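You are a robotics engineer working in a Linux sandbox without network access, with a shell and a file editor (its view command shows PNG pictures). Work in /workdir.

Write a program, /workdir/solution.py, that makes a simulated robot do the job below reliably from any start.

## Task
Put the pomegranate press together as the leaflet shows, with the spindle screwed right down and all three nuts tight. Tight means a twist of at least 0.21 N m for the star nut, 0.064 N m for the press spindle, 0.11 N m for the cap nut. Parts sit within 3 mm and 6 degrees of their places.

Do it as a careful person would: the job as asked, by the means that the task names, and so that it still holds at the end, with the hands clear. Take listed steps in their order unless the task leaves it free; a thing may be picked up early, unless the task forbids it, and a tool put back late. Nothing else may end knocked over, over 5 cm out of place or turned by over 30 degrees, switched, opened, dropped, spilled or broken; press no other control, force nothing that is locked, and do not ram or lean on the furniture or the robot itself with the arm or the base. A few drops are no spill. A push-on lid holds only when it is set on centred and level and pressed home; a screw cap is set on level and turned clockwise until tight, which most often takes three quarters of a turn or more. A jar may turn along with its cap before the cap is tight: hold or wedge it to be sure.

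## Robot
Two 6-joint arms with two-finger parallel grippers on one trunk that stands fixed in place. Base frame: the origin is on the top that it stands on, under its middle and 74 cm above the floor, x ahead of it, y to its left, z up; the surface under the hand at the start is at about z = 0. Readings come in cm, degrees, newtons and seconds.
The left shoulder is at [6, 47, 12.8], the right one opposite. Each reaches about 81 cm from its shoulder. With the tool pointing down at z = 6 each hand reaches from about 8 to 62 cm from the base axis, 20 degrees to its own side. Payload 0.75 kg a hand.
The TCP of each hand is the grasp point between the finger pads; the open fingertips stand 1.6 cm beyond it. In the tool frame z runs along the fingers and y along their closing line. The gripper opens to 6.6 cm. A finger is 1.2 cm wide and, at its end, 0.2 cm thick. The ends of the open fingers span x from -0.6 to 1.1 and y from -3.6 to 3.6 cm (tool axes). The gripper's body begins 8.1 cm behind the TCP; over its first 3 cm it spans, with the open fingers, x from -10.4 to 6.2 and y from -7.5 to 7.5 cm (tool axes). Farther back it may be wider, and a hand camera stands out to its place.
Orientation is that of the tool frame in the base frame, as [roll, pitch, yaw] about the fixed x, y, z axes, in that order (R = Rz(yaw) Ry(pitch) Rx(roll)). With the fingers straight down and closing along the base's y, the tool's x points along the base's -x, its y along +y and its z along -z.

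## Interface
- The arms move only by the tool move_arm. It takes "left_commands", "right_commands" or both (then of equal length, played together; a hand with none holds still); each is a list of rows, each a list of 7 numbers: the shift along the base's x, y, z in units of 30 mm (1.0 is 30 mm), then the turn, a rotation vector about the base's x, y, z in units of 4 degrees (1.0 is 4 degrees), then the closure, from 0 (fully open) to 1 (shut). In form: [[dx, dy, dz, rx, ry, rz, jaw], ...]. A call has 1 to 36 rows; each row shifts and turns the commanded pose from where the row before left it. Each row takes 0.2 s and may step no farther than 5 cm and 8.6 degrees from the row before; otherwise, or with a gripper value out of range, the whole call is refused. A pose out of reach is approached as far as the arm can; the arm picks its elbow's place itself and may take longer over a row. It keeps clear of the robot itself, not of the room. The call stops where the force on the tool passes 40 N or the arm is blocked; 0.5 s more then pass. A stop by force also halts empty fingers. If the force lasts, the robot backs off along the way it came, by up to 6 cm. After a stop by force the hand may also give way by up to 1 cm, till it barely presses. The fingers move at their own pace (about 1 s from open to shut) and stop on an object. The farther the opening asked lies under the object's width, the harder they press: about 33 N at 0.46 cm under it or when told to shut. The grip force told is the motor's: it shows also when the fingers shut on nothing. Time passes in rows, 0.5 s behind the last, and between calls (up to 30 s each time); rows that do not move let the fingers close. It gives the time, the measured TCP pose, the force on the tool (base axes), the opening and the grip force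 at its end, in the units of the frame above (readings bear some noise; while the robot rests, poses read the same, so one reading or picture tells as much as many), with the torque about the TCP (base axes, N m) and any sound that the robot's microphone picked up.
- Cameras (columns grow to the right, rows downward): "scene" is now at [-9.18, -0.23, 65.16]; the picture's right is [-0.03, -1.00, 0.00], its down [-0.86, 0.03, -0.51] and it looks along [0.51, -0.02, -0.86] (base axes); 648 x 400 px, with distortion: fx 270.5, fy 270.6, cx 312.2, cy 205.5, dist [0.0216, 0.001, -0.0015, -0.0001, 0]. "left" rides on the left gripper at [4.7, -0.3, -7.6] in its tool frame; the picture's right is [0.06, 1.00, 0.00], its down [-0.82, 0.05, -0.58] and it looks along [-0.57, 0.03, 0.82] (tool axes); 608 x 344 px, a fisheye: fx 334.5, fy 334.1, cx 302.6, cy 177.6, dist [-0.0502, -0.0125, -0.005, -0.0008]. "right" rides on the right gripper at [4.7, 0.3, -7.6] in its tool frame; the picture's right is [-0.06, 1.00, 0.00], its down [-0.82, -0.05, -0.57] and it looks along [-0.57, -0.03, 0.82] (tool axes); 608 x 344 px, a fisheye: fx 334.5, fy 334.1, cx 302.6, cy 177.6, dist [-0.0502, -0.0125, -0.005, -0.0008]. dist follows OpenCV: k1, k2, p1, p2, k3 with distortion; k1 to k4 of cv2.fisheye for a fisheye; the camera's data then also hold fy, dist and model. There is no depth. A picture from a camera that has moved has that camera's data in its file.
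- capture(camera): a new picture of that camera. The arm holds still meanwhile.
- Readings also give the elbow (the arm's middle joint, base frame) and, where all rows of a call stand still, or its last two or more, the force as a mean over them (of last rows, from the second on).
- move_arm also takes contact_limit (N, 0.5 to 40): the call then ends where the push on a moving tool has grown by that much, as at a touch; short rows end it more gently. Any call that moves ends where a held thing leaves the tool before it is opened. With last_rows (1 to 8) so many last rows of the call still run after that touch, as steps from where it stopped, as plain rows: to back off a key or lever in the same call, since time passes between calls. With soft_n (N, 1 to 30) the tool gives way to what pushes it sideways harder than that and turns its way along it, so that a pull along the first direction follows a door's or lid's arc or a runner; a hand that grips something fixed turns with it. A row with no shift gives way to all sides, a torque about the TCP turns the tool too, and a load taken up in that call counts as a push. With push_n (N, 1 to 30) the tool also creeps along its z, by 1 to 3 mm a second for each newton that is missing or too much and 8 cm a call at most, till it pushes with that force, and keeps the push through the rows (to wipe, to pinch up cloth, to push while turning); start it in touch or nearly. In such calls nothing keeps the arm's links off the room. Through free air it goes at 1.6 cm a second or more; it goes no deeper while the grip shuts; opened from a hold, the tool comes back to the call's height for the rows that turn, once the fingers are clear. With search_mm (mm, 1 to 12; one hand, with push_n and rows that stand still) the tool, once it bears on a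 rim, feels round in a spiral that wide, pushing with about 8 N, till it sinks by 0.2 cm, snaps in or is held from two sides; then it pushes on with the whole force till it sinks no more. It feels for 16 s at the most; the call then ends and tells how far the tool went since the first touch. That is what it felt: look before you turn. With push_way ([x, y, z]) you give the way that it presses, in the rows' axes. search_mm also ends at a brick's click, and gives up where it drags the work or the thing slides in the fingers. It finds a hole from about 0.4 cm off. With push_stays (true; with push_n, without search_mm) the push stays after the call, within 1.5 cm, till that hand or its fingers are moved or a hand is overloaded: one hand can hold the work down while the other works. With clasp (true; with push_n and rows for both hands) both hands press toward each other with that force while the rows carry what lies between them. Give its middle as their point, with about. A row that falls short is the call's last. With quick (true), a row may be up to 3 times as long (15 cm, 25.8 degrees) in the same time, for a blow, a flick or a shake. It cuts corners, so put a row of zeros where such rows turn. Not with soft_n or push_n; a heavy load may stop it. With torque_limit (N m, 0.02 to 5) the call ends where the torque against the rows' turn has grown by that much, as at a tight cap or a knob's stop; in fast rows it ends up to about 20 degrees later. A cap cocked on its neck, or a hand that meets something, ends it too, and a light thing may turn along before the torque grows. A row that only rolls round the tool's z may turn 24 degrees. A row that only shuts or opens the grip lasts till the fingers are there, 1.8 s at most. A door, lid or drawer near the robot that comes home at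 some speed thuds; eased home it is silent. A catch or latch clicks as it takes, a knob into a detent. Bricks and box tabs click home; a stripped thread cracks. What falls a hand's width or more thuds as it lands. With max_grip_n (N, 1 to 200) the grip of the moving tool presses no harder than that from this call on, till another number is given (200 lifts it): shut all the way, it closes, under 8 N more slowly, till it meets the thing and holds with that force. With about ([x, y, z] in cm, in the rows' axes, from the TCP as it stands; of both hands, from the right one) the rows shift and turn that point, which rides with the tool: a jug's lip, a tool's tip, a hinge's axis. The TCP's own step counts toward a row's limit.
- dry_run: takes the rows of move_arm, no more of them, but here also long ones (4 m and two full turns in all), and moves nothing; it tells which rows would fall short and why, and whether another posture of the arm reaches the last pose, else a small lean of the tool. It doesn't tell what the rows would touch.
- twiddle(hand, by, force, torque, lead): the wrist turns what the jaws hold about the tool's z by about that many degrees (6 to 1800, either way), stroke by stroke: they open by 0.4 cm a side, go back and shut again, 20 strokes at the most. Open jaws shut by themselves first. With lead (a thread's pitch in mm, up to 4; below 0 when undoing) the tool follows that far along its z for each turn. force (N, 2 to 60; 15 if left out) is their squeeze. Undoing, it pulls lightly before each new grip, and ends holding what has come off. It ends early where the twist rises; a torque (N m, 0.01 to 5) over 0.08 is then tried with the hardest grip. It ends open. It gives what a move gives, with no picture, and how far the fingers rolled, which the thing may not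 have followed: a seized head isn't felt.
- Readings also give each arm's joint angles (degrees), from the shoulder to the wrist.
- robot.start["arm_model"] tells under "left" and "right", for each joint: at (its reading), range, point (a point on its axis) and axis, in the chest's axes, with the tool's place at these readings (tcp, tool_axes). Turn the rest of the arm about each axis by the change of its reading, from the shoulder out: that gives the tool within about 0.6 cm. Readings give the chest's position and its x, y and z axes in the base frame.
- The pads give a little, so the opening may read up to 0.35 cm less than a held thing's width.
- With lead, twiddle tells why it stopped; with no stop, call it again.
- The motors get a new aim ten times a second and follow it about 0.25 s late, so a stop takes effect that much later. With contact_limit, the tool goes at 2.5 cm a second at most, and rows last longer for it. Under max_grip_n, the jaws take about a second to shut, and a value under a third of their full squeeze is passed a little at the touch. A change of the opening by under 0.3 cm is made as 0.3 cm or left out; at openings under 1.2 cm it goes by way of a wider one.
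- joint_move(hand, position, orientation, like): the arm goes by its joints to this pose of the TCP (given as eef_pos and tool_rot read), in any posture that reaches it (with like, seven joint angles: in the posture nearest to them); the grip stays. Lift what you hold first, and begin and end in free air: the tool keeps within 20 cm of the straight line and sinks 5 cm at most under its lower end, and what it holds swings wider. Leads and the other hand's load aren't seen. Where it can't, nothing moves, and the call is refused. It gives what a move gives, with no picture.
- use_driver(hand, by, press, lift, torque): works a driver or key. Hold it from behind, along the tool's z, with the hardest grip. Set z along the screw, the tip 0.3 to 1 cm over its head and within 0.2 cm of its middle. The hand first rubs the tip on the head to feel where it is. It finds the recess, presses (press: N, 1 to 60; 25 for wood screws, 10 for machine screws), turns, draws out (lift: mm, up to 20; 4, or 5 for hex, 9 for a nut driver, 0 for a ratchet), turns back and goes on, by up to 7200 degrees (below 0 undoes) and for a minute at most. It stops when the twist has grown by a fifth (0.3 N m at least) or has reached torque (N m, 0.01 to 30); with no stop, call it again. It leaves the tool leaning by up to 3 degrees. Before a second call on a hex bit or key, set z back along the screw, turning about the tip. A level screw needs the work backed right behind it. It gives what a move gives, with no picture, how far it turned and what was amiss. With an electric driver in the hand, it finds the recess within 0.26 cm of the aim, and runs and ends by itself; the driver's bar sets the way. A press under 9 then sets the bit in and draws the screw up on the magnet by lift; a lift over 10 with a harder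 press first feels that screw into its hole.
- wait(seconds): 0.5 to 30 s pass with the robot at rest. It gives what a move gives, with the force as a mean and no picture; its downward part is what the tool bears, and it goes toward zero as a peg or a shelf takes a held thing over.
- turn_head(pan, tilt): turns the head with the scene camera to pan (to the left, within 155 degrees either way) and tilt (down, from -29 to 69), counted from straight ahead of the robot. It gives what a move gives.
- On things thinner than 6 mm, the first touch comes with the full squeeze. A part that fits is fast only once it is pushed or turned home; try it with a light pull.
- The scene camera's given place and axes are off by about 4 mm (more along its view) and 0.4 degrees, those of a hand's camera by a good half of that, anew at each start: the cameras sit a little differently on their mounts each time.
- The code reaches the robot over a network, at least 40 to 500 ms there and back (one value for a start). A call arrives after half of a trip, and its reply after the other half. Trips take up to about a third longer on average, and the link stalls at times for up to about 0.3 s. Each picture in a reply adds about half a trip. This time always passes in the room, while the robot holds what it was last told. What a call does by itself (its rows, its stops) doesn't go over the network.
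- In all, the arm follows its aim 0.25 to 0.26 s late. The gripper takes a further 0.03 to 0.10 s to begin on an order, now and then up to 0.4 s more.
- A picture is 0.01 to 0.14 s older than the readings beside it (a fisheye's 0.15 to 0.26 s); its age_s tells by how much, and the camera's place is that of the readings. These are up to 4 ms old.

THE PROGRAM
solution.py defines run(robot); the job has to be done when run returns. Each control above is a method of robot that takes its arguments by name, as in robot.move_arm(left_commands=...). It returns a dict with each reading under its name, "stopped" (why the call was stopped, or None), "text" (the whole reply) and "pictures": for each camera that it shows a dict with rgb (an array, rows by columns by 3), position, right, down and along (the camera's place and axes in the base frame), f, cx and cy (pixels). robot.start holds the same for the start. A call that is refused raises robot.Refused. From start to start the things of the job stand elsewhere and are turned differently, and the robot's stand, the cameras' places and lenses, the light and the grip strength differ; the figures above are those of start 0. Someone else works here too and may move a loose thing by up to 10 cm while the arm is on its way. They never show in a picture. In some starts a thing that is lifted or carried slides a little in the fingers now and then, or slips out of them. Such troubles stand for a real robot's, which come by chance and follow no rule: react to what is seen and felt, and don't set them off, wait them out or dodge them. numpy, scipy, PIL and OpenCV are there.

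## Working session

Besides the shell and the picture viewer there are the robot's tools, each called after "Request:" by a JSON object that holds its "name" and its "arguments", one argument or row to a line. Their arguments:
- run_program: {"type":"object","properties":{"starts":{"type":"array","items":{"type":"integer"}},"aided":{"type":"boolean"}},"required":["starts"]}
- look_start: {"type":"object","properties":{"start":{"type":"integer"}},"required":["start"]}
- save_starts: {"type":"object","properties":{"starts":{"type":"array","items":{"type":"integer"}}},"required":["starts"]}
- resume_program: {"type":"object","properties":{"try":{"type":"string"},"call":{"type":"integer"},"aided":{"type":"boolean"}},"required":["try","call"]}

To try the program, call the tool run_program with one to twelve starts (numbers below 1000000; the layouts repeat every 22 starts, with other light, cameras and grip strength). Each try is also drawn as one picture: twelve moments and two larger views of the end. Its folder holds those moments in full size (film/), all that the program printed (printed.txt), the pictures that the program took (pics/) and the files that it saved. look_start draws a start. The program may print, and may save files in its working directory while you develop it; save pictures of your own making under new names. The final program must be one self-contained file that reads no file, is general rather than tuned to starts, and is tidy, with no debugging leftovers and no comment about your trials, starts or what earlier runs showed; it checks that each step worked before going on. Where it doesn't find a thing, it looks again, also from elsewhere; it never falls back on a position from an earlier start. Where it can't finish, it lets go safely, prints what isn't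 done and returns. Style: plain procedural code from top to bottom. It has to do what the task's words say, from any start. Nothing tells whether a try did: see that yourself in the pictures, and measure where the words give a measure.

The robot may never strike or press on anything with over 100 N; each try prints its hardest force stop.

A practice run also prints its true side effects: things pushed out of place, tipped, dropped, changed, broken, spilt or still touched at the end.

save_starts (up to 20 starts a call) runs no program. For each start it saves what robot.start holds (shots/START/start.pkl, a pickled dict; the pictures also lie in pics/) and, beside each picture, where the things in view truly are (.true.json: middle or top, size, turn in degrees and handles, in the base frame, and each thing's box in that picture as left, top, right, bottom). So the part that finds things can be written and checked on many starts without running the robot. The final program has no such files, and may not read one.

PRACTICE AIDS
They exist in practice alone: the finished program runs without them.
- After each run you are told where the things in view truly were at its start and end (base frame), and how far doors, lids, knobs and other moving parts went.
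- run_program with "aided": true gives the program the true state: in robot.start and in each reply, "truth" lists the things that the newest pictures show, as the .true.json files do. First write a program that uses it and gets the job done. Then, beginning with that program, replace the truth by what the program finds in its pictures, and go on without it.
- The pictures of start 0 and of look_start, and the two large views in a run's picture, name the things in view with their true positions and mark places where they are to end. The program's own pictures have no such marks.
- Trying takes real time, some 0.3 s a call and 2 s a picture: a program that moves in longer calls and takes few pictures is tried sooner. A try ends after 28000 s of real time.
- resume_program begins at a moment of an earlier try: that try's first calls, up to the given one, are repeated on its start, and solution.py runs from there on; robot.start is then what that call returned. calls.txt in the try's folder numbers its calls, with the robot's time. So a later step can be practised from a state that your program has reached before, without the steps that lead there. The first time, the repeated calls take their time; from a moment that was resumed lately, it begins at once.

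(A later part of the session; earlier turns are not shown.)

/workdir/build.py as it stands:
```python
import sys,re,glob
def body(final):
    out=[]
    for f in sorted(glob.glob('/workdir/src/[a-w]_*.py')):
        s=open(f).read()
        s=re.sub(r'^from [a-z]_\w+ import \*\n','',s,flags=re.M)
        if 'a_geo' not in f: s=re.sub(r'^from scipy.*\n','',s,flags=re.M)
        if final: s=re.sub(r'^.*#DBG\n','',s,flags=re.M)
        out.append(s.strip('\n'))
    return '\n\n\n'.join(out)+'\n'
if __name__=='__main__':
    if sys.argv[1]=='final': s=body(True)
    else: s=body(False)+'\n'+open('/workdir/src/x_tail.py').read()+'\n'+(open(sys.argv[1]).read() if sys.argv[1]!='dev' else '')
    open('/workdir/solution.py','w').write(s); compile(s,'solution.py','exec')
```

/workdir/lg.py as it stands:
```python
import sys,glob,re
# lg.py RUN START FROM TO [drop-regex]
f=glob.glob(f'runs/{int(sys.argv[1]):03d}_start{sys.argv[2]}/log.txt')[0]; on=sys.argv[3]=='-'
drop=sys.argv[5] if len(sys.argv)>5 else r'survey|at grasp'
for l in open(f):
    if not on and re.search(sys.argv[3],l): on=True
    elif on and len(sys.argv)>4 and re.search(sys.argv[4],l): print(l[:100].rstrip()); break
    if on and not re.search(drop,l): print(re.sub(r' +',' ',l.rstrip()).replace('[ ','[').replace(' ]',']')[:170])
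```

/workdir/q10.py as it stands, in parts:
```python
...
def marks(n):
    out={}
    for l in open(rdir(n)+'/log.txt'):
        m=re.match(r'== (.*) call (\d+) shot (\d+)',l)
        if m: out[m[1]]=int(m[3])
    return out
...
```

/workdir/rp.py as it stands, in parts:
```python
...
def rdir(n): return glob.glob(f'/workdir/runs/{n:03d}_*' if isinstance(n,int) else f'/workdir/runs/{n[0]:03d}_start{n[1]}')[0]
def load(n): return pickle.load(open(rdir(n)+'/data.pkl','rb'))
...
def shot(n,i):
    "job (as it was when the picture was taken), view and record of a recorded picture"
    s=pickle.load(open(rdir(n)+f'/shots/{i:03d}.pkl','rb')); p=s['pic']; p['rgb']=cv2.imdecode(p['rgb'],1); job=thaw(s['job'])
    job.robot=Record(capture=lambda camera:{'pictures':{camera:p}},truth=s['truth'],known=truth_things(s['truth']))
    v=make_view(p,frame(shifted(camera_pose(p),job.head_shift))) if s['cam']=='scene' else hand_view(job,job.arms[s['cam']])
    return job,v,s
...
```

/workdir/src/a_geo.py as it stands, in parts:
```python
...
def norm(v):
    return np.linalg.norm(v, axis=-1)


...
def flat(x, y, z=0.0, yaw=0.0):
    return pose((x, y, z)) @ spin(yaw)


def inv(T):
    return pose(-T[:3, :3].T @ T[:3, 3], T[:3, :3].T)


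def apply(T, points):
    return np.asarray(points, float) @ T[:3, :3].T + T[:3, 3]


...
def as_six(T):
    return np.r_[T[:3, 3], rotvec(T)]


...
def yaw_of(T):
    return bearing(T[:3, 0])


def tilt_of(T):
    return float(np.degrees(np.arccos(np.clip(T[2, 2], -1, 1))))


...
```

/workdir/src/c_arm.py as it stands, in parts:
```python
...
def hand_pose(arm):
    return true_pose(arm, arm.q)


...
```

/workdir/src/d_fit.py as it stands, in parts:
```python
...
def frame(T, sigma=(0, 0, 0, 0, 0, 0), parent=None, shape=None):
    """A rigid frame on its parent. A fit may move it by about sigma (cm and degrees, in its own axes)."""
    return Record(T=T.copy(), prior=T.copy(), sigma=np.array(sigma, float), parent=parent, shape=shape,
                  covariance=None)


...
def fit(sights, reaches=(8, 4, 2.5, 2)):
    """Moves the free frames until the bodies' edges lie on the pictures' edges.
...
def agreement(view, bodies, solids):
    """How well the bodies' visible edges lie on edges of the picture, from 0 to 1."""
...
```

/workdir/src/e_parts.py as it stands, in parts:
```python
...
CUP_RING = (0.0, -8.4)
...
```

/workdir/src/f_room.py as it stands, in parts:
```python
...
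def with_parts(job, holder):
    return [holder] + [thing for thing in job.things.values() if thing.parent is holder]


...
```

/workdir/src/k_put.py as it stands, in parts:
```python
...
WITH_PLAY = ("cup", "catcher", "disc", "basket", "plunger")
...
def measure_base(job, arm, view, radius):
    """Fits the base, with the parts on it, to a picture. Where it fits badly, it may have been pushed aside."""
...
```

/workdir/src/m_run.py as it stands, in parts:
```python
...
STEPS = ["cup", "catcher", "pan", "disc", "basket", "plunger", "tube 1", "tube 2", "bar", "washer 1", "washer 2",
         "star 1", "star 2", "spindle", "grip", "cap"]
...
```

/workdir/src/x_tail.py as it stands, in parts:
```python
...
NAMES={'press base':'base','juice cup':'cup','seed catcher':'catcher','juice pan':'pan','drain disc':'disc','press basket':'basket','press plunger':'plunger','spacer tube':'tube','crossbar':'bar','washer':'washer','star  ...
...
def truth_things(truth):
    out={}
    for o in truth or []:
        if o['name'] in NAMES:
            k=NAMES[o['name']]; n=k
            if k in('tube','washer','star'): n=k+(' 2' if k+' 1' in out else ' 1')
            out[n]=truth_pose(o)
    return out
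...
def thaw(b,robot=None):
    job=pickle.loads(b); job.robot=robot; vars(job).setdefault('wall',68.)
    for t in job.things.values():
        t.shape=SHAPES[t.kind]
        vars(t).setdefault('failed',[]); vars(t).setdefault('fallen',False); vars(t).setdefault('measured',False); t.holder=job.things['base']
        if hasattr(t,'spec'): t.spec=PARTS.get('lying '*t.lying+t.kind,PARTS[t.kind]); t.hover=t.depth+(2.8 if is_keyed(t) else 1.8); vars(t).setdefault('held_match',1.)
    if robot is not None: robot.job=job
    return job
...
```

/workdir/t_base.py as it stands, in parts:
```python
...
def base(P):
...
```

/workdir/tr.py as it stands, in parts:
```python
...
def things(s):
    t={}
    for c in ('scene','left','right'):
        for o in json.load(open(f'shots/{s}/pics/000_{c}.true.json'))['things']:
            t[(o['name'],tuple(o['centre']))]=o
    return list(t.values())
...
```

```bash
cd /workdir; ls runs/037_start230 | head -30; cat > q35.py <<'EOF'
exec(open('rp.py').read())
import os
SE={'cup':CUP_RING,'catcher':CUP_RING}
for d in sorted(glob.glob(f'runs/{sys.argv[1]}_*')):
    L=open(d+'/log.txt').read(); marks={m[0]:int(m[1]) for m in re.findall(r'== (.*?) call \d+ shot (\d+)',L)}
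    rows={}
    for f in sorted(glob.glob(d+'/shots/*.pkl')):
        s=pickle.load(open(f,'rb')); T=truth_things(s['truth']); i=int(f[-7:-4])
        if 'base' not in T: continue
        for k in ('cup','catcher','pan','disc','basket','plunger','bar'):
            if k in T and k in marks and i>=marks[k]: rows.setdefault(k,[]).append((inv(T['base'])@T[k])[:2,3]-SE.get(k,(0,0)))
    print(d[-3:],' '.join(f"{k} {norm(v[0]):.2f}>{norm(np.mean(v[-12:],0)):.2f}" for k,v in rows.items()),'| pl',rows.get('plunger',[0])[0],np.mean(rows.get('plunger',[0])[-12:],0),'bas',np.mean(rows.get('basket',[0])[-12:],0))
EOF
python q35.py 037; python q35.py 034; grep -n "plunger\|basket\|disc\|\"pan\"\|def pan" src/e_parts.py | cut -c1-220
```

```text
calls.txt
data.pkl
film
film.png
fits
log.txt
pics
printed.txt
shots
solution.py
state_bar.pkl
state_basket.pkl
state_cap.pkl
state_catcher.pkl
state_cup.pkl
state_disc.pkl
state_grip.pkl
state_pan.pkl
state_plunger.pkl
state_ready.pkl
state_spindle.pkl
state_star 1.pkl
state_star 2.pkl
state_t443.pkl
state_tube 1.pkl
state_tube 2.pkl
state_washer 1.pkl
state_washer 2.pkl
219 cup 0.04>0.08 catcher 0.08>0.11 pan 0.14>0.09 disc 0.24>0.10 basket 0.19>0.06 plunger 0.06>0.06 bar 0.10>0.09 | pl [-0.06  0.01] [-0.06  0.01] bas [-0.06  0.01]
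220 cup 0.10>0.10 catcher 0.10>0.10 pan 0.13>0.21 disc 0.10>0.13 basket 0.10>0.14 plunger 0.10>0.00 bar 0.14>0.10 | pl [ 0.  -0.1] [0. 0.] bas [-0.1  0.1]
221 cup 0.06>0.04 catcher 0.20>0.15 pan 0.18>0.09 disc 0.17>0.18 basket 0.03>0.18 plunger 0.22>0.27 bar 0.14>0.09 | pl [ 0.22 -0.  ] [ 0.25 -0.11] bas [ 0.15 -0.1 ]
222 cup 0.03>0.11 catcher 0.13>0.11 pan 0.12>0.12 disc 0.13>0.08 basket 0.13>0.08 plunger 0.13>0.21 bar 0.13>0.10 | pl [-0.03  0.12] [-0.02  0.21] bas [-0.05  0.07]
223 cup 0.00>0.01 catcher 0.10>0.10 pan 0.13>0.11 disc 0.10>0.11 basket 0.10>0.11 plunger 0.00>0.06 bar 0.10>0.12 | pl [0. 0.] [ 0.06 -0.  ] bas [-0.04  0.1 ]
224 cup 0.03>0.11 catcher 0.10>0.20 pan 0.07>0.15 disc 0.12>0.08 basket 0.02>0.02 plunger 0.08>0.12 bar 0.08>0.02 | pl [0.08 0.  ] [0.12 0.01] bas [0.02 0.01]
225 cup 0.05>0.05 catcher 0.11>0.11 pan 0.05>0.11 disc 0.08>0.04 basket 0.07>0.04 plunger 0.10>0.08 bar 0.10>0.10 | pl [ 0.06 -0.08] [0.08 0.02] bas [-0.02  0.04]
226 cup 0.00>0.00 catcher 0.00>0.10 pan 0.08>0.02 disc 0.10>0.00 basket 0.10>0.10 plunger 0.10>0.20 bar 0.10>0.00 | pl [0.1 0. ] [0.2 0. ] bas [0.1 0. ]
227 cup 0.08>0.01 catcher 0.13>0.10 pan 0.12>0.05 disc 0.16>0.04 basket 0.18>0.14 plunger 0.24>0.17 bar 0.00>0.10 | pl [-0.14 -0.2 ] [-0.14 -0.1 ] bas [-0.14  0.  ]
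228 cup 0.11>0.01 catcher 0.15>0.10 pan 0.09>0.11 disc 0.12>0.04 basket 0.04>0.12 plunger 0.19>0.12 bar 0.12>0.12 | pl [ 0.16 -0.1 ] [ 0.06 -0.1 ] bas [ 0.06 -0.1 ]
229 cup 0.11>0.05 catcher 0.05>0.12 pan 0.02>0.11 disc 0.17>0.04 basket 0.07>0.04 plunger 0.04>0.13 bar 0.04>0.06 | pl [0.02 0.04] [0.12 0.05] bas [-0.03  0.03]
230 cup 0.11>0.09 catcher 0.27>0.19 pan 0.09>0.04 disc 0.08>0.06 basket 0.13>0.16 plunger 0.24>0.28 bar 0.08>0.09 | pl [-0.16 -0.18] [ 0.03 -0.28] bas [-0.03 -0.15]
198 cup 0.10>0.00 catcher 0.10>0.00 pan 0.08>0.02 disc 0.14>0.14 basket 0.14>0.00 plunger 0.10>0.10 bar 0.00>0.14 | pl [-0.1  0. ] [-0.1  0. ] bas [0. 0.]
199 cup 0.13>0.04 catcher 0.13>0.05 pan 0.18>0.12 disc 0.12>0.03 basket 0.13>0.09 plunger 0.09>0.11 bar 0.14>0.14 | pl [-0.08  0.04] [-0.11  0.04] bas [-0.08  0.04]
201 cup 0.10>0.07 catcher 0.00>0.13 pan 0.02>0.09 disc 0.10>0.10 basket 0.10>0.08 plunger 0.10>0.10 bar 0.00>0.02 | pl [ 0.  -0.1] [ 0.02 -0.1 ] bas [-0.08  0.  ]
203 cup 0.05>0.05 catcher 0.11>0.18 pan 0.05>0.11 disc 0.10>0.04 basket 0.08>0.04 plunger 0.15>0.15 bar 0.08>0.13 | pl [0.09 0.12] [0.09 0.12] bas [-0.02  0.04]
205 cup 0.04>0.03 catcher 0.08>0.03 pan 0.01>0.04 disc 0.19>0.02 basket 0.06>0.02 plunger 0.19>0.10 bar 0.02>0.02 | pl [-0.04 -0.19] [ 0.02 -0.1 ] bas [0.02 0.  ]
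207  | pl 0 0.0 bas 0.0
210 cup 0.04>0.03 catcher 0.09>0.15 pan 0.04>0.15 disc 0.09>0.20 basket 0.10>0.30 plunger 0.15>0.34 bar 0.10>0.02 | pl [-0.09  0.12] [-0.15  0.31] bas [-0.2   0.22]
211 cup 0.06>0.07 catcher 0.04>0.07 pan 0.03>0.11 disc 0.12>0.13 basket 0.03>0.15 plunger 0.13>0.23 bar 0.09>0.09 | pl [0.12 0.05] [0.1 0.2] bas [-0.03  0.15]
213 cup 0.08>0.07 catcher 0.08>0.21 pan 0.08>0.11 disc 0.12>0.18 basket 0.04>0.24 plunger 0.13>0.33 bar 0.09>0.12 | pl [-0.04 -0.12] [-0.31  0.1 ] bas [-0.21  0.12]
214 cup 0.04>0.06 catcher 0.04>0.19 pan 0.08>0.08 disc 0.02>0.15 basket 0.02>0.13 plunger 0.02>0.34 bar 0.12>0.12 | pl [0.02 0.01] [-0.33 -0.08] bas [-0.12 -0.04]
216 cup 0.04>0.06 catcher 0.14>0.04 | pl 0 0.0 bas 0.0
218 cup 0.10>0.04 catcher 0.10>0.14 pan 0.09>0.15 disc 0.04>0.23 basket 0.06>0.23 plunger 0.21>0.32 bar 0.03>0.10 | pl [-0.06 -0.2 ] [ 0.31 -0.06] bas [ 0.22 -0.08]
58:def pan_shape():
151:    "pan": pan_shape(),
152:    "disc": turned([(0, 0), (2.72, 0), (2.72, 1.0), (2.6, 1.2), (0, 1.2)], [(2.72, 1.1, 64), (0.31, 1.2, 20), (2.7, 0, 32)]),
153:    "basket": turned([(3.095, 0), (3.095, 5.5), (2.865, 5.5), (2.865, 0)],
155:    "plunger": turned([(0, 0), (2.72, 0), (2.72, 0.45), (0.8, 0.45), (0.8, 5.8), (0, 5.8)],
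166:ROUND = ("cup", "catcher", "disc", "basket", "plunger", "tube", "washer", "cap")
167:SHAPES["plunger"].posts = [(0, 0, 2.75, 0.5), (0, 0, 0.8, 5.8)]
```

```bash
cd /workdir; for s in 220 222 224 225 227 230; do echo $s; grep -E "^Trouble|^  \? |!!" runs/037_start$s/log.txt | cut -c1-200; done; grep -h "head again" runs/037_*/log.txt; grep -h "tighten" runs/037_*/log.txt | awk '{print $2}' | tr '\n' ' '
```

```text
220
Trouble: the pan is not where it was seen.
  ? call 129 shot 37 t 292.0 est [35.77 13.23  0.01] [([28.4, 9.8, 0.0], 0)]
Trouble: the hand does not get to the grip.
  ? call 814 shot 160 t 1713.4 est [ 21.9  -46.94  -0.02] [([21.9, -46.6, 0.0], 0)]
222
Trouble: the catcher is not where it was seen.
  ? call 78 shot 23 t 203.1 est [ 22.48 -53.67  -0.  ] [([2.4, -61.2, 0.0], 0)]
224
Trouble: the fingers did not close on the catcher.
  ? call 80 shot 23 t 179.7 est [ 24.4  -48.67   0.07] [([24.6, -48.4, 0.0], 0)]
225
Trouble: the pan does not go into its place.
  ? call 242 shot 68 t 595.0 est [ 31.6  -12.48  21.98] [([31.8, -12.0, 19.3], 1)]
  !! 245 move_arm stopped in row 34 (right hand): the held thing left the tool; the commanded pose is now the measured one []
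Trouble: the pan slipped out of the fingers.
  ? call 245 shot 68 t 606.7 est [  9.95 -11.75   0.  ] [([31.8, -12.0, 19.3], 1)]
Trouble: the disc can't be taken that way.
  ? call 305 shot 84 t 766.8 est [24.19  9.38  0.01] [([23.9, 9.7, 0.0], 0)]
227
Trouble: the bar is not where it was seen.
  ? call 351 shot 87 t 782.5 est [ 28.17 -40.55  -0.09] [([22.9, -39.0, 0.0], 0)]
230
Trouble: the washer 2 is not where it was seen.
  ? call 443 shot 106 t 1001.0 est [ 46.72 -49.3    1.52] [([21.5, -1.8, 17.6], 0), ([47.0, -49.8, 1.6], 0)]
  head again [0.01 0.01] [0.22 0.  ]
  head again [-0.02 -0.  ] [-0.17 -0.09]
  head again [-0.   -0.01] [-0.17 -0.45]
  head again [-0.   -0.01] [-0.1   0.23]
  head again [0.01 0.  ] [0.39 0.28]
  head again [-0.08  0.03] [-0.22 -0.25]
  head again [0.01 0.  ] [-0.33 -0.12]
  head again [0.02 0.  ] [-0.72 -0.85]
  head again [0.03 0.  ] [0.8  0.62]
  head again [-0.01 -0.  ] [-0.32 -0.41]
  head again [-0.05 -0.  ] [-0.53 -0.05]
  head again [ 0.24 -0.01] [-0.33 -0.2 ]
0.33 0.05 0.33 0.27 0.23 0.08 0.35 0.36 0.24 0.24 0.32 0.33 0.18 0.24 0.35 0.34 0.23 0.24 0.32 0.34 0.19 0.22 0.34 0.07 0.34 0.2 0.22 0.34 0.33 0.17 0.23 0.31 0.31 0.18 0.21 0.32 0.37 0.17 0.23 0.34 0.34 0.29 0.26 0.35 0.34 0.22 0.28 0.33 0.33 0.24 0.05 0.21 
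```

```bash
cd /workdir; cat > q36.py <<'EOF'
exec(open('rp.py').read())
for run,st in eval(sys.argv[1]):
    d=rdir((run,st)); L=open(d+'/log.txt').read(); marks=[(int(m[1]),m[0]) for m in re.findall(r'== (.*?) call \d+ shot (\d+)',L)]
    last=None; print('---',run,st)
    for f in sorted(glob.glob(d+'/shots/*.pkl')):
        s=pickle.load(open(f,'rb')); T=truth_things(s['truth']); i=int(f[-7:-4])
        if i<dict((b,a) for a,b in marks)['plunger'] or not all(k in T for k in('base','plunger','basket')): continue
        now=np.r_[(inv(T['base'])@T['plunger'])[:2,3],(inv(T['base'])@T['basket'])[:2,3]]
        if last is None or norm(now-last)>.13:
            print(i,next((n for a,n in marks if a>=i),''),'call',s['call'],now,'yaws',round(yaw_of(T['plunger'])),round(yaw_of(T['basket'])),'base',as_six(T['base'])[[0,1,5]].round(1)); last=now
EOF
python q36.py '[(34,210),(34,213),(34,214),(34,218),(37,221),(37,230),(37,222)]'; sed -n 58,80p src/e_parts.py
```

```text
--- 34 210
75 plunger call 299 [-0.09  0.12 -0.1   0.02] yaws -53 146 base [ 39.3  -8.2 -85. ]
77 tube 1 call 311 [-0.09  0.27 -0.13  0.18] yaws -30 169 base [ 35.9  -9.1 -62. ]
144 star 2 call 752 [-0.18  0.32 -0.22  0.23] yaws -30 169 base [ 35.9  -9.2 -62. ]
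183 cap call 1036 [-0.09  0.27 -0.13  0.18] yaws -30 169 base [ 35.9  -9.1 -62. ]
--- 34 213
77 plunger call 310 [-0.04 -0.12  0.04 -0.  ] yaws -149 -65 base [  31.2   -7.  -103. ]
79 tube 1 call 321 [-0.24  0.01 -0.14  0.02] yaws -145 -61 base [ 29.6  -9.7 -99. ]
126 star 1 call 560 [-0.33 -0.01 -0.24  0.01] yaws -145 -61 base [ 29.6  -9.8 -99. ]
152 spindle call 737 [-0.31  0.1  -0.21  0.12] yaws -145 -61 base [  29.5   -9.9 -100. ]
--- 34 214
78 plunger call 313 [0.02 0.01 0.02 0.01] yaws 88 -122 base [ 35.4  -6.3 -93. ]
80 tube 1 call 325 [-0.37 -0.07 -0.16  0.02] yaws 94 -115 base [ 33.7 -10.5 -86. ]
--- 34 218
76 plunger call 314 [-0.06 -0.2  -0.06 -0.1 ] yaws 153 -94 base [39.2 -5.5 -1. ]
78 tube 1 call 326 [ 0.31 -0.06  0.22 -0.08] yaws 142 -104 base [ 33.8  -7.3 -12. ]
--- 37 221
78 plunger call 315 [ 0.22 -0.    0.2  -0.1 ] yaws 42 98 base [ 29.7 -11.4  97. ]
125 star 1 call 570 [0.16 0.   0.06 0.01] yaws 42 98 base [ 29.7 -11.4  96. ]
137 star 2 call 669 [ 0.25 -0.11  0.15 -0.1 ] yaws 41 97 base [ 29.6 -11.4  96. ]
--- 37 230
74 plunger call 301 [-0.16 -0.18 -0.08  0.  ] yaws -25 150 base [ 24.1  -8.2 -67. ]
149 spindle call 702 [-0.12 -0.22 -0.08 -0.13] yaws -26 149 base [ 24.2  -8.3 -68. ]
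170 cap call 877 [ 0.07 -0.3   0.01 -0.17] yaws -26 149 base [ 24.2  -8.2 -68. ]
--- 37 222
65 plunger call 243 [-0.03  0.12 -0.11  0.07] yaws -72 -100 base [  26.2  -30.4 -125. ]
def pan_shape():
    shape = turned([(0, 0), (4.68, 0), (4.68, 1.6), (4.44, 1.6), (4.42, 0.42), (0.28, 0.42), (0.28, 1.25), (0, 1.25)],
                   [(4.68, 1.6, 64), (4.44, 1.6, 64), (4.32, 0.42, 48), (4.68, 0, 48), (0.18, 1.28, 8)],
                   [(4.68, 0, 4.68, 1.6, 4), (0.28, 0.42, 0.28, 1.1, 3)])
    for x in RODS:
        side = np.sign(x)
        add_block(shape, (4.55 * side, 8.2 * side), (-1.28, 1.28), (0, 0.42), (10, 8))
        add_ring(shape, 0.47, 0.42, (x, 0), 20)
        add_block(shape, (0.53 * side, 0.74 * side), (-4.7, -7.75), (0, 1.16), (0, 10))
        shape.posts.append((x, 0, 1.7, 0.45))
    shape.posts += [(0, -5.5, 1, 1.2), (0, -7, 1, 1.2)]
    return shape


def bar_shape():
    shape = new_shape()
    add_block(shape, (-8.2, 8.2), (-1.6, 1.6), (0, 1.8), (60, 14), foot=True)
    for x, radius in ((RODS[0], 0.475), (0, 0.68), (RODS[1], 0.475)):
        add_ring(shape, radius, 1.8, (x, 0), 24)
    shape.posts = [(x, 0, 1.8, 1.8) for x in np.linspace(-6.8, 6.8, 9)]
    return shape
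```

```bash
cd /workdir; for s in 221 227 228 230 219 223; do echo $s; python lg.py 37 $s '== basket' '== plunger' | grep -E "est-true|centred|seated|down" | tail -n 6 | cut -c1-170; done
```

```text
221
 down 2.03 0 2.3 [-0.12 -0.09] [5.2, 6.8, 1.3]
 down 0.43 0 0.42 [-0.04 -0.09] [-0.1, 1.2, 2.7]
 down -0.3 0 0.09 [-0.15 -0.24] [0.4, 1.0, 16.1]
 est-true (mid) [-0.03 -0.04 0.09] tilt 0.6 0.0 yaw
 centred [-0.03 -0.02 -0.5 -0.12 0.14 -0.13] [-0.01 -0.]
 seated 0.34@-0.08 0.27@-0.00 0.20@0.76 [0.17 -0.04] | true [0.22 -0. 7.8] tilt 0 yaw -55 base [29.7 -11.4 97.]
227
 down 2.03 0 2.31 [-0.05 -0.04] [5.9, 5.6, 1.2]
 down 0.43 0 0.58 [-0.01 -0.1] [1.8, 0.1, 1.9]
 down -0.3 0 -0.04 [-0.01 -0.19] [0.2, 0.7, 4.6]
 est-true (mid) [0.13 0.1 -0.11] tilt 0.3 1.0 yaw
 centred [-0.01 -0.02 -0.36 -0.01 -0.04 0.05] [0.04 0.02]
 seated 0.37@-0.05 0.25@0.08 0.22@0.86 [-0.02 -0.08] | true [-0.14 -0.2 7.8] tilt 0 yaw -154 base [40.4 -16.5 -96.]
228
 down 2.03 0 1.99 [0.13 -0.02] [4.2, 6.2, -0.9]
 down 0.43 0 0.51 [0.04 -0.01] [0.2, 0.0, 1.9]
 down -0.3 0 -0.05 [0.07 -0.] [0.2, 1.0, 13.0]
 est-true (mid) [-0.03 0.01 -0.03] tilt 0.3 0.0 yaw
 centred [0.04 0.08 -0.15 0.67 0.4 -0.21] [-0.01 0.07]
 seated 0.39@-0.01 0.31@0.07 0.29@0.31 [0.05 -0.03] | true [0.16 -0.1 7.8] tilt 0 yaw -61 base [29.6 -9.9 -89.]
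230
 down 2.03 0 2.45 [0.02 -0.08] [2.1, 8.5, 0.7]
 down 0.43 0 0.35 [-0.04 -0.05] [0.2, 1.0, 3.2]
 down -0.3 0 -0.08 [-0.02 -0.2] [-1.4, 3.1, 13.8]
 est-true (mid) [-0. 0.1 -0.08] tilt 0.6 1.0 yaw
 centred [0.03 -0.02 -0.57 -0.55 -0.11 0.08] [-0.01 0.07]
 seated 0.34@-0.12 0.23@0.12 0.22@0.94 [0.01 -0.09] | true [-0.16 -0.18 7.8] tilt 0 yaw 42 base [24.1 -8.2 -67.]
219
 down 0.43 0 0.5 [-0.05 -0.04] [0.8, 1.0, 2.3]
 down -0.3 0 0.17 [-0.07 -0.12] [0.3, 1.6, 17.0]
 est-true (mid) [0. 0.02 0.1] tilt 0.3 0.0 yaw
 centred [-0. -0.04 -0.29 0.08 0.06 -0.08] [-0.01 -0.05]
 seated 0.09@-0.08 0.07@-0.04 0.21@0.74 [-0.01 -0.03] | true [-0.06 0.01 7.8] tilt 0 yaw 93 base [29.1 -19.1 174.]
 seated 0.29@-0.19 0.24@-0.06 0.20@0.95 [-0.03 0.01] | true [-0.06 0.01 7.8] tilt 0 yaw 93 base [29.1 -19.1 174.]
223
 down 2.03 0 2.0 [-0.1 -0.01] [6.8, 7.2, 1.4]
 down 0.43 0 0.54 [-0. -0.1] [1.0, 1.7, 3.2]
 down -0.3 0 -0.04 [-0.12 -0.12] [1.8, 2.8, 8.2]
 est-true (mid) [0.06 0.03 -0.] tilt 0.2 0.0 yaw
 centred [0.05 0.04 -0.38 0.1 -0.39 0.07] [0.06 0.01]
 seated 0.41@-0.01 0.33@0.03 0.33@0.07 [0.06 0.03] | true [0. 0. 7.8] tilt 0 yaw -4 base [35.5 -15. -90.]
```

```bash
cd /workdir; cat > q37.py <<'EOF'
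exec(open('rp.py').read())
k=sys.argv[2]; prev=STEPS[STEPS.index(k)-1] if k!='cup' else 'ready'; host={'plunger':'basket','basket':'disc','catcher':'cup','disc':'pan','cup':'base'}[k]
for run,st in eval(sys.argv[1]):
    d=rdir((run,st)); L=open(d+'/log.txt').read(); marks={m[0]:int(m[1]) for m in re.findall(r'== (.*?) call \d+ shot (\d+)',L)}
    if k not in marks: continue
    print('---',run,st); off=np.r_[CUP_RING,0] if k in('cup','catcher') else 0
    for i in range(marks[k]-3,marks[k]+1):
        s=pickle.load(open(d+f'/shots/{i:03d}.pkl','rb')); T=truth_things(s['truth']); job=thaw(s['job']); arm=job.arms['right']
        if not all(n in T for n in('base',k)): continue
        B=inv(T['base']); o=[o for o in s['truth'] if NAMES.get(o['name'])==k][0]
        print(i,s['call'],k,apply(B,o['centre'])-off,o['tilt'],host,(B@T[host])[:2,3]-np.r_[off,0,0][:2] if host in T else '','tool',(inv(job.things['base'].T)@hand_pose(arm))[:3,3]-off,'lean',round(180-tilt_of(hand_pose(arm))),'closing',(inv(job.things['base'].T)@hand_pose(arm))[:2,1],'gap',arm.gap)
EOF
python q37.py '[(37,s) for s in range(219,231)]' plunger
```

```text
--- 37 219
69 257 plunger [-0.14 -0.2  15.7 ] 1 basket [-0.04 -0.19] tool [-0.09  0.08 18.94] lean 20 closing [-1.   -0.02] gap 1.47
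70 264 plunger [ 0.05 -0.08 10.8 ] 0 basket [-0.05 -0.09] tool [ 0.04  0.19 13.99] lean 21 closing [-1.   -0.02] gap 1.47
71 271 plunger [-0.06  0.01 10.7 ] 0 basket [-0.05 -0.09] tool [ 0.02  0.07 17.32] lean 20 closing [-1.   -0.01] gap 2.97
72 273 plunger [-0.06  0.01 10.7 ] 0 basket [-0.05 -0.09] tool [ 3.57  4.71 21.58] lean 1 closing [ 0.82 -0.57] gap 2.97
--- 37 220
71 273 plunger [ 0.   0.1 16.8] 1 basket [-0.1  0. ] tool [ 0.39  0.06 19.53] lean 0 closing [0.01 1.  ] gap 1.47
72 275 plunger [-0.1  0.  15.7] 1 basket [-0.1  0. ] tool [ 0.23  0.   18.41] lean 1 closing [0.01 1.  ] gap 1.47
73 283 plunger [ 0.  -0.1 10.9] 0 basket [-0.1 -0.1] tool [ 0.41 -0.04 13.53] lean 0 closing [0.01 1.  ] gap 1.47
74 290 plunger [ 0.  -0.1 10.7] 0 basket [-0.1  0. ] tool [ 0.29 -0.01 16.61] lean 1 closing [0.02 1.  ] gap 2.97
--- 37 221
75 297 plunger [ 0.02  0.02 17.2 ] 1 basket [0.02 0.02] tool [-0.21  0.28 19.9 ] lean 1 closing [-0.96 -0.26] gap 1.46
76 299 plunger [ 0.2 -0.1 15.9] 1 basket [0.02 0.02] tool [-0.02  0.14 18.68] lean 1 closing [-0.97 -0.25] gap 1.46
77 308 plunger [ 0.2 -0.1 11.1] 0 basket [ 0.2 -0.1] tool [ 0.07  0.11 13.9 ] lean 1 closing [-0.97 -0.25] gap 1.46
78 315 plunger [ 0.22 -0.   10.7 ] 0 basket [ 0.2 -0.1] tool [-0.2  0.3 16.9] lean 0 closing [-0.97 -0.25] gap 2.97
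--- 37 222
62 224 plunger [-0.    0.26 17.1 ] 1 basket [-0.11  0.07] tool [ 0.29  0.26 19.97] lean 1 closing [-0.5   0.86] gap 1.46
63 226 plunger [ 0.03  0.04 15.7 ] 1 basket [-0.11  0.07] tool [ 0.32  0.16 18.48] lean 1 closing [-0.51  0.86] gap 1.46
64 235 plunger [-0.11  0.07 11.5 ] 1 basket [-0.11  0.07] tool [ 0.17  0.19 14.32] lean 2 closing [-0.5   0.86] gap 1.46
65 243 plunger [-0.03  0.12 10.7 ] 0 basket [-0.11  0.07] tool [ 0.4   0.19 17.41] lean 1 closing [-0.5   0.87] gap 2.97
--- 37 223
72 275 plunger [-0.2 -0.1 17.3] 1 basket [-0.1  0. ] tool [-0.14 -0.31 19.99] lean 1 closing [ 0.97 -0.26] gap 1.46
73 277 plunger [ 0.1 -0.2 15.6] 1 basket [-0.1  0. ] tool [ 0.08 -0.39 18.3 ] lean 0 closing [ 0.97 -0.26] gap 1.46
74 285 plunger [-0.1  0.1 11.1] 0 basket [-0.1  0. ] tool [-0.1  -0.08 13.8 ] lean 1 closing [ 0.96 -0.26] gap 1.44
75 293 plunger [ 0.   0.  10.7] 0 basket [0. 0.] tool [-0.11 -0.17 16.79] lean 0 closing [ 0.96 -0.26] gap 2.96
--- 37 224
72 270 plunger [ 0.18  0.11 17.4 ] 1 basket [-0.02  0.  ] tool [ 0.09  0.12 19.65] lean 29 closing [ 0.5  -0.87] gap 1.44
73 272 plunger [-0.02 -0.1  15.3 ] 1 basket [-0.02  0.  ] tool [ 0.04 -0.11 17.76] lean 29 closing [ 0.5  -0.86] gap 1.44
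74 279 plunger [-0.13  0.2  11.4 ] 0 basket [-0.12  0.1 ] tool [ 0.01  0.19 13.84] lean 29 closing [ 0.5  -0.86] gap 1.44
75 288 plunger [ 0.08  0.   10.7 ] 0 basket [-0.02  0.1 ] tool [ 0.17  0.   16.8 ] lean 29 closing [ 0.5  -0.87] gap 3.04
--- 37 225
103 384 plunger [-0.15 -0.15 16.8 ] 0 basket [-0.04 -0.06] tool [ 0.13  0.09 19.4 ] lean 0 closing [-0.5   0.86] gap 1.47
104 386 plunger [ 0.08  0.02 16.1 ] 0 basket [-0.04 -0.06] tool [ 0.32  0.23 18.61] lean 0 closing [-0.51  0.86] gap 1.47
105 394 plunger [-0.13 -0.05 11.  ] 0 basket [-0.04 -0.06] tool [ 0.27  0.19 13.46] lean 0 closing [-0.5   0.86] gap 1.47
106 399 plunger [ 0.06 -0.08 10.7 ] 0 basket [-0.04 -0.06] tool [ 0.34  0.27 16.4 ] lean 0 closing [-0.5   0.87] gap 2.96
--- 37 226
73 282 plunger [-0.1  0.  17.2] 0 basket [-0.1  0. ] tool [-0.17  0.18 19.93] lean 1 closing [-0.71 -0.7 ] gap 1.45
74 284 plunger [-0.1  0.  15.7] 1 basket [-0.1  0. ] tool [-0.33  0.22 18.35] lean 0 closing [-0.71 -0.7 ] gap 1.45
75 293 plunger [ 0.   0.  11.4] 0 basket [0. 0.] tool [-0.25  0.22 14.09] lean 0 closing [-0.72 -0.7 ] gap 1.45
76 301 plunger [ 0.1  0.  10.7] 0 basket [0. 0.] tool [-0.05  0.23 17.14] lean 0 closing [-0.71 -0.7 ] gap 2.94
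--- 37 227
68 247 plunger [-0.17  0.1  17.5 ] 1 basket [-0.15 -0.1 ] tool [-0.06  0.18 19.85] lean 20 closing [-0.97 -0.26] gap 1.46
69 249 plunger [ 0.06 -0.18 15.8 ] 1 basket [-0.15 -0.1 ] tool [ 0.06 -0.13 18.11] lean 19 closing [-0.96 -0.26] gap 1.46
70 259 plunger [-0.26 -0.01 11.2 ] 1 basket [-0.25 -0.11] tool [-0.14  0.08 13.51] lean 19 closing [-0.96 -0.27] gap 1.46
71 263 plunger [-0.14 -0.2  10.7 ] 0 basket [-0.25 -0.11] tool [-0.1  -0.04 16.6 ] lean 19 closing [-0.96 -0.27] gap 2.96
--- 37 228
76 304 plunger [-0.04 -0.1  16.9 ] 1 basket [-0.04  0.  ] tool [-0.29 -0.11 19.63] lean 1 closing [ 0.25 -0.97] gap 1.45
77 306 plunger [ 0.06 -0.2  15.8 ] 1 basket [-0.04  0.  ] tool [-0.16 -0.21 18.4 ] lean 1 closing [ 0.26 -0.97] gap 1.45
78 317 plunger [ 0.06 -0.1  11.  ] 0 basket [ 0.16 -0.1 ] tool [-0.29 -0.17 13.61] lean 1 closing [ 0.25 -0.97] gap 1.45
79 327 plunger [ 0.16 -0.1  10.7 ] 0 basket [ 0.06 -0.1 ] tool [-0.31 -0.22 16.56] lean 2 closing [ 0.26 -0.97] gap 3.05
--- 37 229
57 228 plunger [ 0.04 -0.06 16.6 ] 1 basket [ 0.04 -0.06] tool [ 0.28  0.11 19.38] lean 0 closing [-0.26  0.97] gap 1.47
58 230 plunger [-0.15 -0.19 15.4 ] 1 basket [ 0.04 -0.06] tool [ 0.1  -0.06 18.05] lean 1 closing [-0.26  0.97] gap 1.47
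59 243 plunger [-0.06 -0.08 10.9 ] 0 basket [-0.06 -0.08] tool [ 0.16  0.02 13.46] lean 0 closing [-0.26  0.96] gap 1.47
60 247 plunger [ 0.02  0.04 10.7 ] 0 basket [-0.06 -0.08] tool [ 0.11  0.06 16.57] lean 0 closing [-0.26  0.96] gap 2.97
--- 37 230
71 285 plunger [ 0.12 -0.3  17.2 ] 1 basket [ 0.11 -0.08] tool [ 0.17 -0.16 19.77] lean 19 closing [-0.87  0.5 ] gap 1.44
72 287 plunger [-0.12 -0.09 15.6 ] 1 basket [ 0.11 -0.08] tool [-0.06  0.01 18.18] lean 19 closing [-0.87  0.5 ] gap 1.44
73 294 plunger [-0.12 -0.09 11.3 ] 1 basket [-0.12 -0.09] tool [-0.15  0.02 13.82] lean 19 closing [-0.87  0.5 ] gap 1.44
74 301 plunger [-0.16 -0.18 10.7 ] 0 basket [-0.08  0.  ] tool [-0.08 -0.07 17.  ] lean 19 closing [-0.87  0.5 ] gap 2.96
```

```bash
cd /workdir; cat > q38.py <<'EOF'
exec(open('rp.py').read())
import io,contextlib
k=sys.argv[2]; R=[]
for d in sorted(sum([glob.glob(f'runs/{r:03d}_*') for r in eval(sys.argv[1])],[])):
    run=(int(d[5:8]),int(d.split('start')[1])); L=open(d+'/log.txt').read(); marks={m[0]:int(m[1]) for m in re.findall(r'== (.*?) call \d+ shot (\d+)',L)}
    if k not in marks: continue
    job,v,s=shot(run,marks[k]); T=truth_things(s['truth']); th=job.things[k]; arm=job.arms['right']; base=job.things['base']
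    if not all(n in T for n in('base',k)): continue
    true=(inv(T['base'])@T[k])[:2,3]-th.seat[:2]
    th.parent=None; measure_base(job,arm,v,0.4); out=[]
    parts=[frame(p.T,(.2,.2,.05,0,0,0) if p.kind in WITH_PLAY else (.05,.05,.05,0,0,.5),base,p.shape) for p in with_parts(job,base)[1:]]
    body=frame(flat(*th.seat),(.3,.3,.05,0,0,0),base,th.shape)
    base.prior=base.T; base.sigma=np.array([.3,.3,.2,.4,.4,1])
    fit([(v,[base,body]+parts,[])],(4,3,2,1.5))
    est=body.T[:2,3]-th.seat[:2]; print(run,true,est,est-true,np.sqrt(np.diag(body.covariance)[:2]),round(agreement(v,[body],[base]+parts),2),round(agreement(v,[base],[body]+parts),2)); R.append((true,est))
R=np.array(R); print(len(R),'true rms',R[:,0].std(0),'err rms',(R[:,1]-R[:,0]).std(0))
EOF
python q38.py '[30,32,34,37]' plunger
```

```text
(30, 132) [ 0.2 -0.1] [ 0.14 -0.05] [-0.06  0.05] [0.03 0.04] 0.18 0.43
(30, 133) [ 0.19 -0.2 ] [ 0.06 -0.17] [-0.13  0.03] [0.03 0.04] 0.23 0.49
(30, 134) [-0.03  0.12] [-0.03  0.09] [-0.   -0.04] [0.02 0.03] 0.2 0.44
(30, 135) [-0.2  0.2] [-0.07  0.08] [ 0.13 -0.12] [0.05 0.04] 0.13 0.44
(30, 136) [ 0.19 -0.29] [ 0.08 -0.04] [-0.11  0.25] [0.04 0.05] 0.2 0.42
(30, 137) [-0.04 -0.06] [-0.04  0.09] [-0.    0.15] [0.03 0.03] 0.17 0.47
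(30, 138) [-0.3  0.1] [-0.14  0.06] [ 0.16 -0.04] [0.05 0.03] 0.13 0.48
(30, 139) [ 0.05 -0.08] [0.   0.06] [-0.05  0.13] [0.03 0.05] 0.16 0.48
(30, 140) [ 0.06 -0.  ] [-0.02 -0.06] [-0.08 -0.06] [0.02 0.02] 0.27 0.49
(30, 141) [-0.08  0.02] [0.06 0.04] [0.13 0.02] [0.04 0.04] 0.25 0.47
(30, 142) [0.05 0.05] [0.1  0.05] [ 0.05 -0.  ] [0.03 0.03] 0.22 0.46
(30, 144) [-0.18  0.23] [-0.05  0.14] [ 0.14 -0.09] [0.05 0.03] 0.17 0.36
(32, 163) [ 0.23 -0.03] [ 0.08 -0.06] [-0.16 -0.02] [0.04 0.03] 0.24 0.5
(32, 165) [-0.12  0.01] [0.04 0.07] [0.16 0.06] [0.04 0.07] 0.19 0.47
(32, 166) [0.02 0.31] [0.04 0.01] [ 0.01 -0.3 ] [0.03 0.04] 0.16 0.58
(32, 167) [0.26 0.23] [0.07 0.05] [-0.19 -0.17] [0.03 0.03] 0.07 0.52
(32, 168) [0.1  0.02] [-0.01  0.02] [-0.11 -0.  ] [0.04 0.05] 0.16 0.52
(32, 169) [-0.14 -0.15] [-0.2  -0.03] [-0.06  0.11] [0.03 0.03] 0.29 0.45
(32, 170) [-0.09  0.3 ] [0.02 0.2 ] [ 0.12 -0.1 ] [0.04 0.04] 0.26 0.41
(32, 171) [-0.3 -0.1] [-0.03  0.02] [0.27 0.12] [0.03 0.03] 0.05 0.56
(32, 172) [ 0.29 -0.21] [ 0.13 -0.06] [-0.16  0.16] [0.03 0.03] 0.25 0.28
(32, 173) [0.04 0.2 ] [0.03 0.04] [-0.   -0.16] [0.04 0.06] 0.21 0.5
(32, 174) [-0.16  0.2 ] [-0.06  0.05] [ 0.11 -0.15] [0.05 0.04] 0.24 0.4
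(32, 175) [-0.08  0.21] [-0.06  0.1 ] [ 0.02 -0.11] [0.03 0.04] 0.14 0.47
(34, 198) [-0.1  0. ] [ 0.   -0.01] [ 0.1  -0.01] [0.04 0.03] 0.24 0.38
(34, 199) [-0.08  0.04] [-0.1  -0.05] [-0.02 -0.09] [0.04 0.04] 0.28 0.49
(34, 201) [ 0.  -0.1] [ 0.06 -0.1 ] [0.06 0.  ] [0.02 0.02] 0.28 0.5
(34, 203) [0.09 0.12] [0.04 0.12] [-0.05  0.  ] [0.03 0.03] 0.28 0.47
(34, 205) [-0.04 -0.19] [-0.02  0.11] [0.01 0.3 ] [0.04 0.05] 0.18 0.45
(34, 210) [-0.09  0.12] [0.13 0.05] [ 0.23 -0.07] [0.06 0.03] 0.18 0.48
(34, 211) [0.12 0.05] [ 0.03 -0.01] [-0.09 -0.06] [0.04 0.03] 0.27 0.5
(34, 213) [-0.04 -0.12] [-0.02  0.01] [0.02 0.13] [0.02 0.02] 0.23 0.51
(34, 214) [0.02 0.01] [ 0.05 -0.08] [ 0.03 -0.08] [0.04 0.03] 0.25 0.47
(34, 218) [-0.06 -0.2 ] [ 0.02 -0.18] [0.08 0.02] [0.05 0.02] 0.26 0.43
(37, 219) [-0.06  0.01] [-0.04  0.16] [0.02 0.14] [0.04 0.05] 0.17 0.46
(37, 220) [ 0.  -0.1] [-0.   -0.05] [-0.    0.05] [0.04 0.02] 0.21 0.47
(37, 221) [ 0.22 -0.  ] [ 0.21 -0.1 ] [-0.01 -0.1 ] [0.02 0.02] 0.24 0.54
(37, 222) [-0.03  0.12] [-0.04  0.08] [-0.02 -0.04] [0.05 0.03] 0.2 0.51
(37, 223) [0. 0.] [0.06 0.08] [0.06 0.08] [0.02 0.02] 0.3 0.55
(37, 224) [0.08 0.  ] [-0.01 -0.06] [-0.1  -0.07] [0.04 0.03] 0.29 0.31
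(37, 225) [ 0.06 -0.08] [ 0.04 -0.04] [-0.02  0.04] [0.04 0.02] 0.3 0.46
(37, 226) [0.1 0. ] [ 0.18 -0.  ] [ 0.08 -0.  ] [0.02 0.03] 0.26 0.44
(37, 227) [-0.14 -0.2 ] [-0.02 -0.06] [0.11 0.13] [0.03 0.05] 0.21 0.49
(37, 228) [ 0.16 -0.1 ] [ 0.08 -0.04] [-0.08  0.06] [0.04 0.02] 0.28 0.46
(37, 229) [0.02 0.04] [ 0.02 -0.01] [-0.01 -0.05] [0.04 0.03] 0.21 0.54
(37, 230) [-0.16 -0.18] [ 0.01 -0.08] [0.16 0.11] [0.03 0.04] 0.16 0.55
46 true rms [0.14 0.14] err rms [0.1  0.11]
```

```bash
cd /workdir; python lg.py 37 225 '== catcher' '== disc' | cut -c1-175 | head -120
```

```text
== catcher call 101 shot 28 t=247.7
 grasp -0.6
 calibrated left [0.42 1.8 1.1 0.6 0.78] [1.37 -0.24 -0. -2.2 3.33 -0.79 0.15 -0.21 -0.02 -0.26 -0.03 -0.03]
 handover left 1.64 (0.24, array([13., -12.]))
 look 0.43 0.89 [-0.05 0.02 0.05] 0
 look 0.41 0.87 [0.03 -0.01 0.05] 0
 look 0.4 0.8 [0.05 -0. 0.02] 0
 gap 0.27 33.0
 held 0.42 78 [0.02 0.06 -0.04 0.59 -0.09 -2.07]
 look 0.39 0.74 [0.73 -0.11 -0.12] -2
 look 0.44 0.81 [0.05 0.11 0.08] 0
 look 0.42 0.68 [0. 0.01 0.01] 0
 gap 0.29 32.7
 held 0.22 83 [-0.03 -0.03 -0.92 -0.3 0.19 0.61]
 line up 0.47 [0.75 -0.03 1.91 -0.93 -159.96 -0.27]
 held 0.25 78 [-0.01 -0.01 -0.02 -0.39 -1.63 1.21]
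 est-true (mid) [-0.08 -0.08 -0.53] tilt 2.3 5.0 yaw 5.4
 down 12.1 0.13 12.39 [0. -0.01] [1.0, 1.2, 5.4]
 held 0.38 30 [-0.07 0.08 0.31 -0.86 -2.47 0.84]
 threaded 0.38 [0.04 -0.09] 3.6 | true [0.05 0.26 19.21] tilt 4 yaw -6 base [31.8 -12.2 8.]
 held 0.27 6 [-0.02 0. -0.05 1.4 0.29 0.38]
 line up 0.49 [0.77 0.04 1.64 -4.43 -163.69 0.57]
 held 0.37 6 [-0. 0. 0.04 0.84 -0.36 0.27]
 est-true (mid) [0.01 -0.15 -0.13] tilt 0.4 1.0 yaw 7.5
 down 12.1 0.13 12.66 [-0.01 0.12] [-1.5, -2.4, 5.7]
 held 0.37 6 [-0.01 0.01 0.02 0.72 -1.21 0.15]
 line up 0.47 [0.77 0.05 1.58 -4.73 -165.17 2.97]
 held 0.37 6 [-0.01 0. 0.03 0.34 -0.19 0.13]
 est-true (mid) [-0.03 -0.08 -0.03] tilt 0.4 1.0 yaw 8.0
 down 12.1 0.13 12.6 [-0.05 -0.01] [1.4, 4.5, 8.7]
 held 0.35 6 [-0.01 0.01 -0.01 -0.49 -3.71 0.11]
 line up 0.48 [0.79 0.07 1.56 -5.08 -169.07 3.01]
 held 0.36 6 [-0.02 -0.01 0.01 0.22 -0.93 0.53]
 est-true (mid) [0.04 -0.05 -0.18] tilt 1.0 1.0 yaw 8.4
 down 12.1 0.13 12.64 [-0.02 0.03] [0.6, 0.7, 8.3]
 held 0.32 6 [-0.01 0.02 0.04 -0.3 -2.01 0.08]
 line up 0.47 [0.81 0.07 1.52 -6. -171.99 3.17]
 held 0.34 6 [-0. -0.01 0.01 0.41 -0.37 0.01]
 est-true (mid) [0.05 -0.05 -0.04] tilt 0.5 1.0 yaw 7.9
 down 12.1 0.13 12.61 [-0.02 -0.13] [1.7, 1.3, 7.6]
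 held 0.36 54 [0.01 0.01 0.05 -0.49 -5.23 -0.06]
 line up 0.44 [0.8 0.07 1.46 -5.91 -177.59 3.44]
 held 0.37 6 [-0.02 -0. -0. 0.34 -0.09 0.35]
 est-true (mid) [-0. 0.01 -0.03] tilt 0.3 1.0 yaw 8.3
 down 12.1 0.13 12.84 [-0.05 0.02] [-1.3, -0.3, 6.3]
 held 0.37 6 [-0.01 0. 0.01 -0.04 -1.37 0.13]
 line up 0.41 [0.83 0.06 1.45 -6.65 -179.02 4.04]
 held 0.36 12 [0. -0.01 -0.26 0.79 0.4 0.03]
 est-true (mid) [-0. -0.03 0.01] tilt 0.5 0.0 yaw 8.1
 down 12.1 0.13 12.75 [0.06 0.06] [-3.8, -4.6, 4.0]
 held 0.34 12 [0.01 -0.03 -0.24 0.69 -1.8 -0.45]
 line up 0.45 [0.82 0.05 1.94 5.92 179.28 -6.45]
 held 0.35 6 [-0. 0.01 0.05 0.32 -0.29 -0.08]
 est-true (mid) [0.03 -0.09 -0.2] tilt 0.5 1.0 yaw 8.1
 down 12.1 0.13 12.55 [0.06 -0.01] [-6.2, -8.0, -0.4]
Trouble: the pan does not go into its place.
 ? call 242 shot 68 t 595.0 est [31.6 -12.48 21.98] [([31.8, -12.0, 19.3], 1)]
 !! 245 move_arm stopped in row 34 (right hand): the held thing left the tool; the commanded pose is now the measured one []
Trouble: the pan slipped out of the fingers.
 ? call 245 shot 68 t 606.7 est [9.95 -11.75 0.] [([31.8, -12.0, 19.3], 1)]
 examined 0.47 [10.59 -12.3 0.73] 1 [(0.47, 0), (0.3, 0), (0.24, 2), (0.15, 9), (0.47, 1), (0.31, 1), (0.25, 3), (0.17, 9)]
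 grasp 1.64
 look 0.39 0.67 [-0.1 0.03 -0.09] 0
 look 0.43 0.9 [0.08 -0.03 0.05] 0
 look 0.37 0.8 [-0.01 0.03 -0.01] 0
 gap 0.29 32.8
 held 0.31 78 [0.01 0.05 0.01 1.31 0.26 -2.32]
 line up 0.48 [0.39 0.05 1.05 3.56 -159.75 1.25]
 held 0.33 78 [0.04 0. -0.04 0.04 -0.72 0.27]
 est-true (mid) [0.05 0.03 0.14] tilt 0.4 1.0 yaw -0.9
 down 12.1 0.13 12.05 [-0.01 0.02] [-3.6, -2.1, -3.6]
 held 0.32 6 [0.01 -0. -0.03 0.05 -0.63 -0.54]
 threaded 0.32 [-0.53 -1.03] 2.2 | true [0.14 -0.08 18.18] tilt 3 yaw -0 base [31.8 -12.2 8.]
 down 11.4 0 11.47 [0. -0.02] [5.6, 5.6, -0.1]
 held 0.33 6 [0. -0. -0. -0.02 0.01 0.03]
 threaded 0.33 [-1.31 -1.41] 0.6 | true [0.04 -0.09 17.53] tilt 1 yaw 0 base [31.8 -12.2 8.]
 down 10.5 0.16 10.58 [-0.02 0.01] [-2.6, -1.9, -1.8]
 down 8.9 0 9.09 [-0.01 -0.01] [3.9, 4.8, -0.7]
 down 7.3 0 7.35 [-0.01 -0.05] [1.1, 0.9, 1.2]
 down 5.7 0 5.81 [0.02 -0.06] [0.4, 1.2, 1.5]
 down 4.1 0 4.19 [-0.04 -0.06] [0.9, 1.8, 0.3]
 down 2.5 0 2.54 [-0.03 -0.05] [1.5, 0.7, 0.4]
 down 0.9 0 0.98 [-0.05 -0.02] [0.6, 0.7, 0.8]
 down -0.3 0 0.12 [-0.05 -0.09] [0.5, -1.6, 8.5]
 seated 0.43@0.11 0.34@0.12 0.21@0.42 [0.08 0.03] | true [0.05 -0.01 6.2] tilt 0 yaw 0 base [31.8 -12.2 8.]
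 seated 0.00@0.00 0.00@0.60 0.00@1.20 [0. 0.] | true [-0.1 -8.43 3.7] tilt 0 yaw -136 base [31.8 -12.2 8.]
 seated 0.41@-0.03 0.33@0.02 0.15@1.07 [-0.06 0.01] | true [-0.1 -8.43 3.7] tilt 0 yaw -136 base [31.8 -12.2 8.]
== pan call 301 shot 83 t=755.0
 grasp 2.25
 look 0.55 0.92 [0.4 0.11 0.02] 0
Trouble: the disc can't be taken that way.
 ? call 305 shot 84 t 766.8 est [24.19 9.38 0.01] [([23.9, 9.7, 0.0], 0)]
 grasp 2.09
 look 0.5 0.88 [0.01 -0.11 -0.04] 0
 look 0.46 0.81 [0.01 0.01 -0.] 0
 look 0.35 0.74 [0.01 0.01 0.01] 0
 gap 5.35 18.7
 held 0.35 14 [0. -0. -0.01 -0.02 0.01 -0.08]
 line up 0.43 [0.4 -0. 1.26 0.11 -172.02 -0.03]
 held 0.45 14 [0. -0. -0. -0.01 -0. -0.03]
 est-true (mid) [-0.11 0.06 -0.01] tilt 0.2 0.0 yaw
 down 0.18 0.13 0.2 [0.06 0.01] [-2.0, -3.4, 1.0]
 down -0.3 0 0.03 [-0. -0.02] [5.0, 6.5, -1.1]
 held 0.45 2 [0. 0. 0. -0.01 -0. 0.02]
 est-true (mid) [-0.1 0.03 -0.05] tilt 0.2 0.0 yaw
 centred [-0.02 -0.02 -0.23 -0.21 -0.28 0.02] [-0.01 -0.01]
 seated 0.48@0.02 0.38@0.03 0.38@0.05 [0.01 0.01] | true [0.08 0.02 6.6] tilt 0 yaw -38 base [31.8 -12.2 8.]
== disc call 340 shot 92 t=849.8
```

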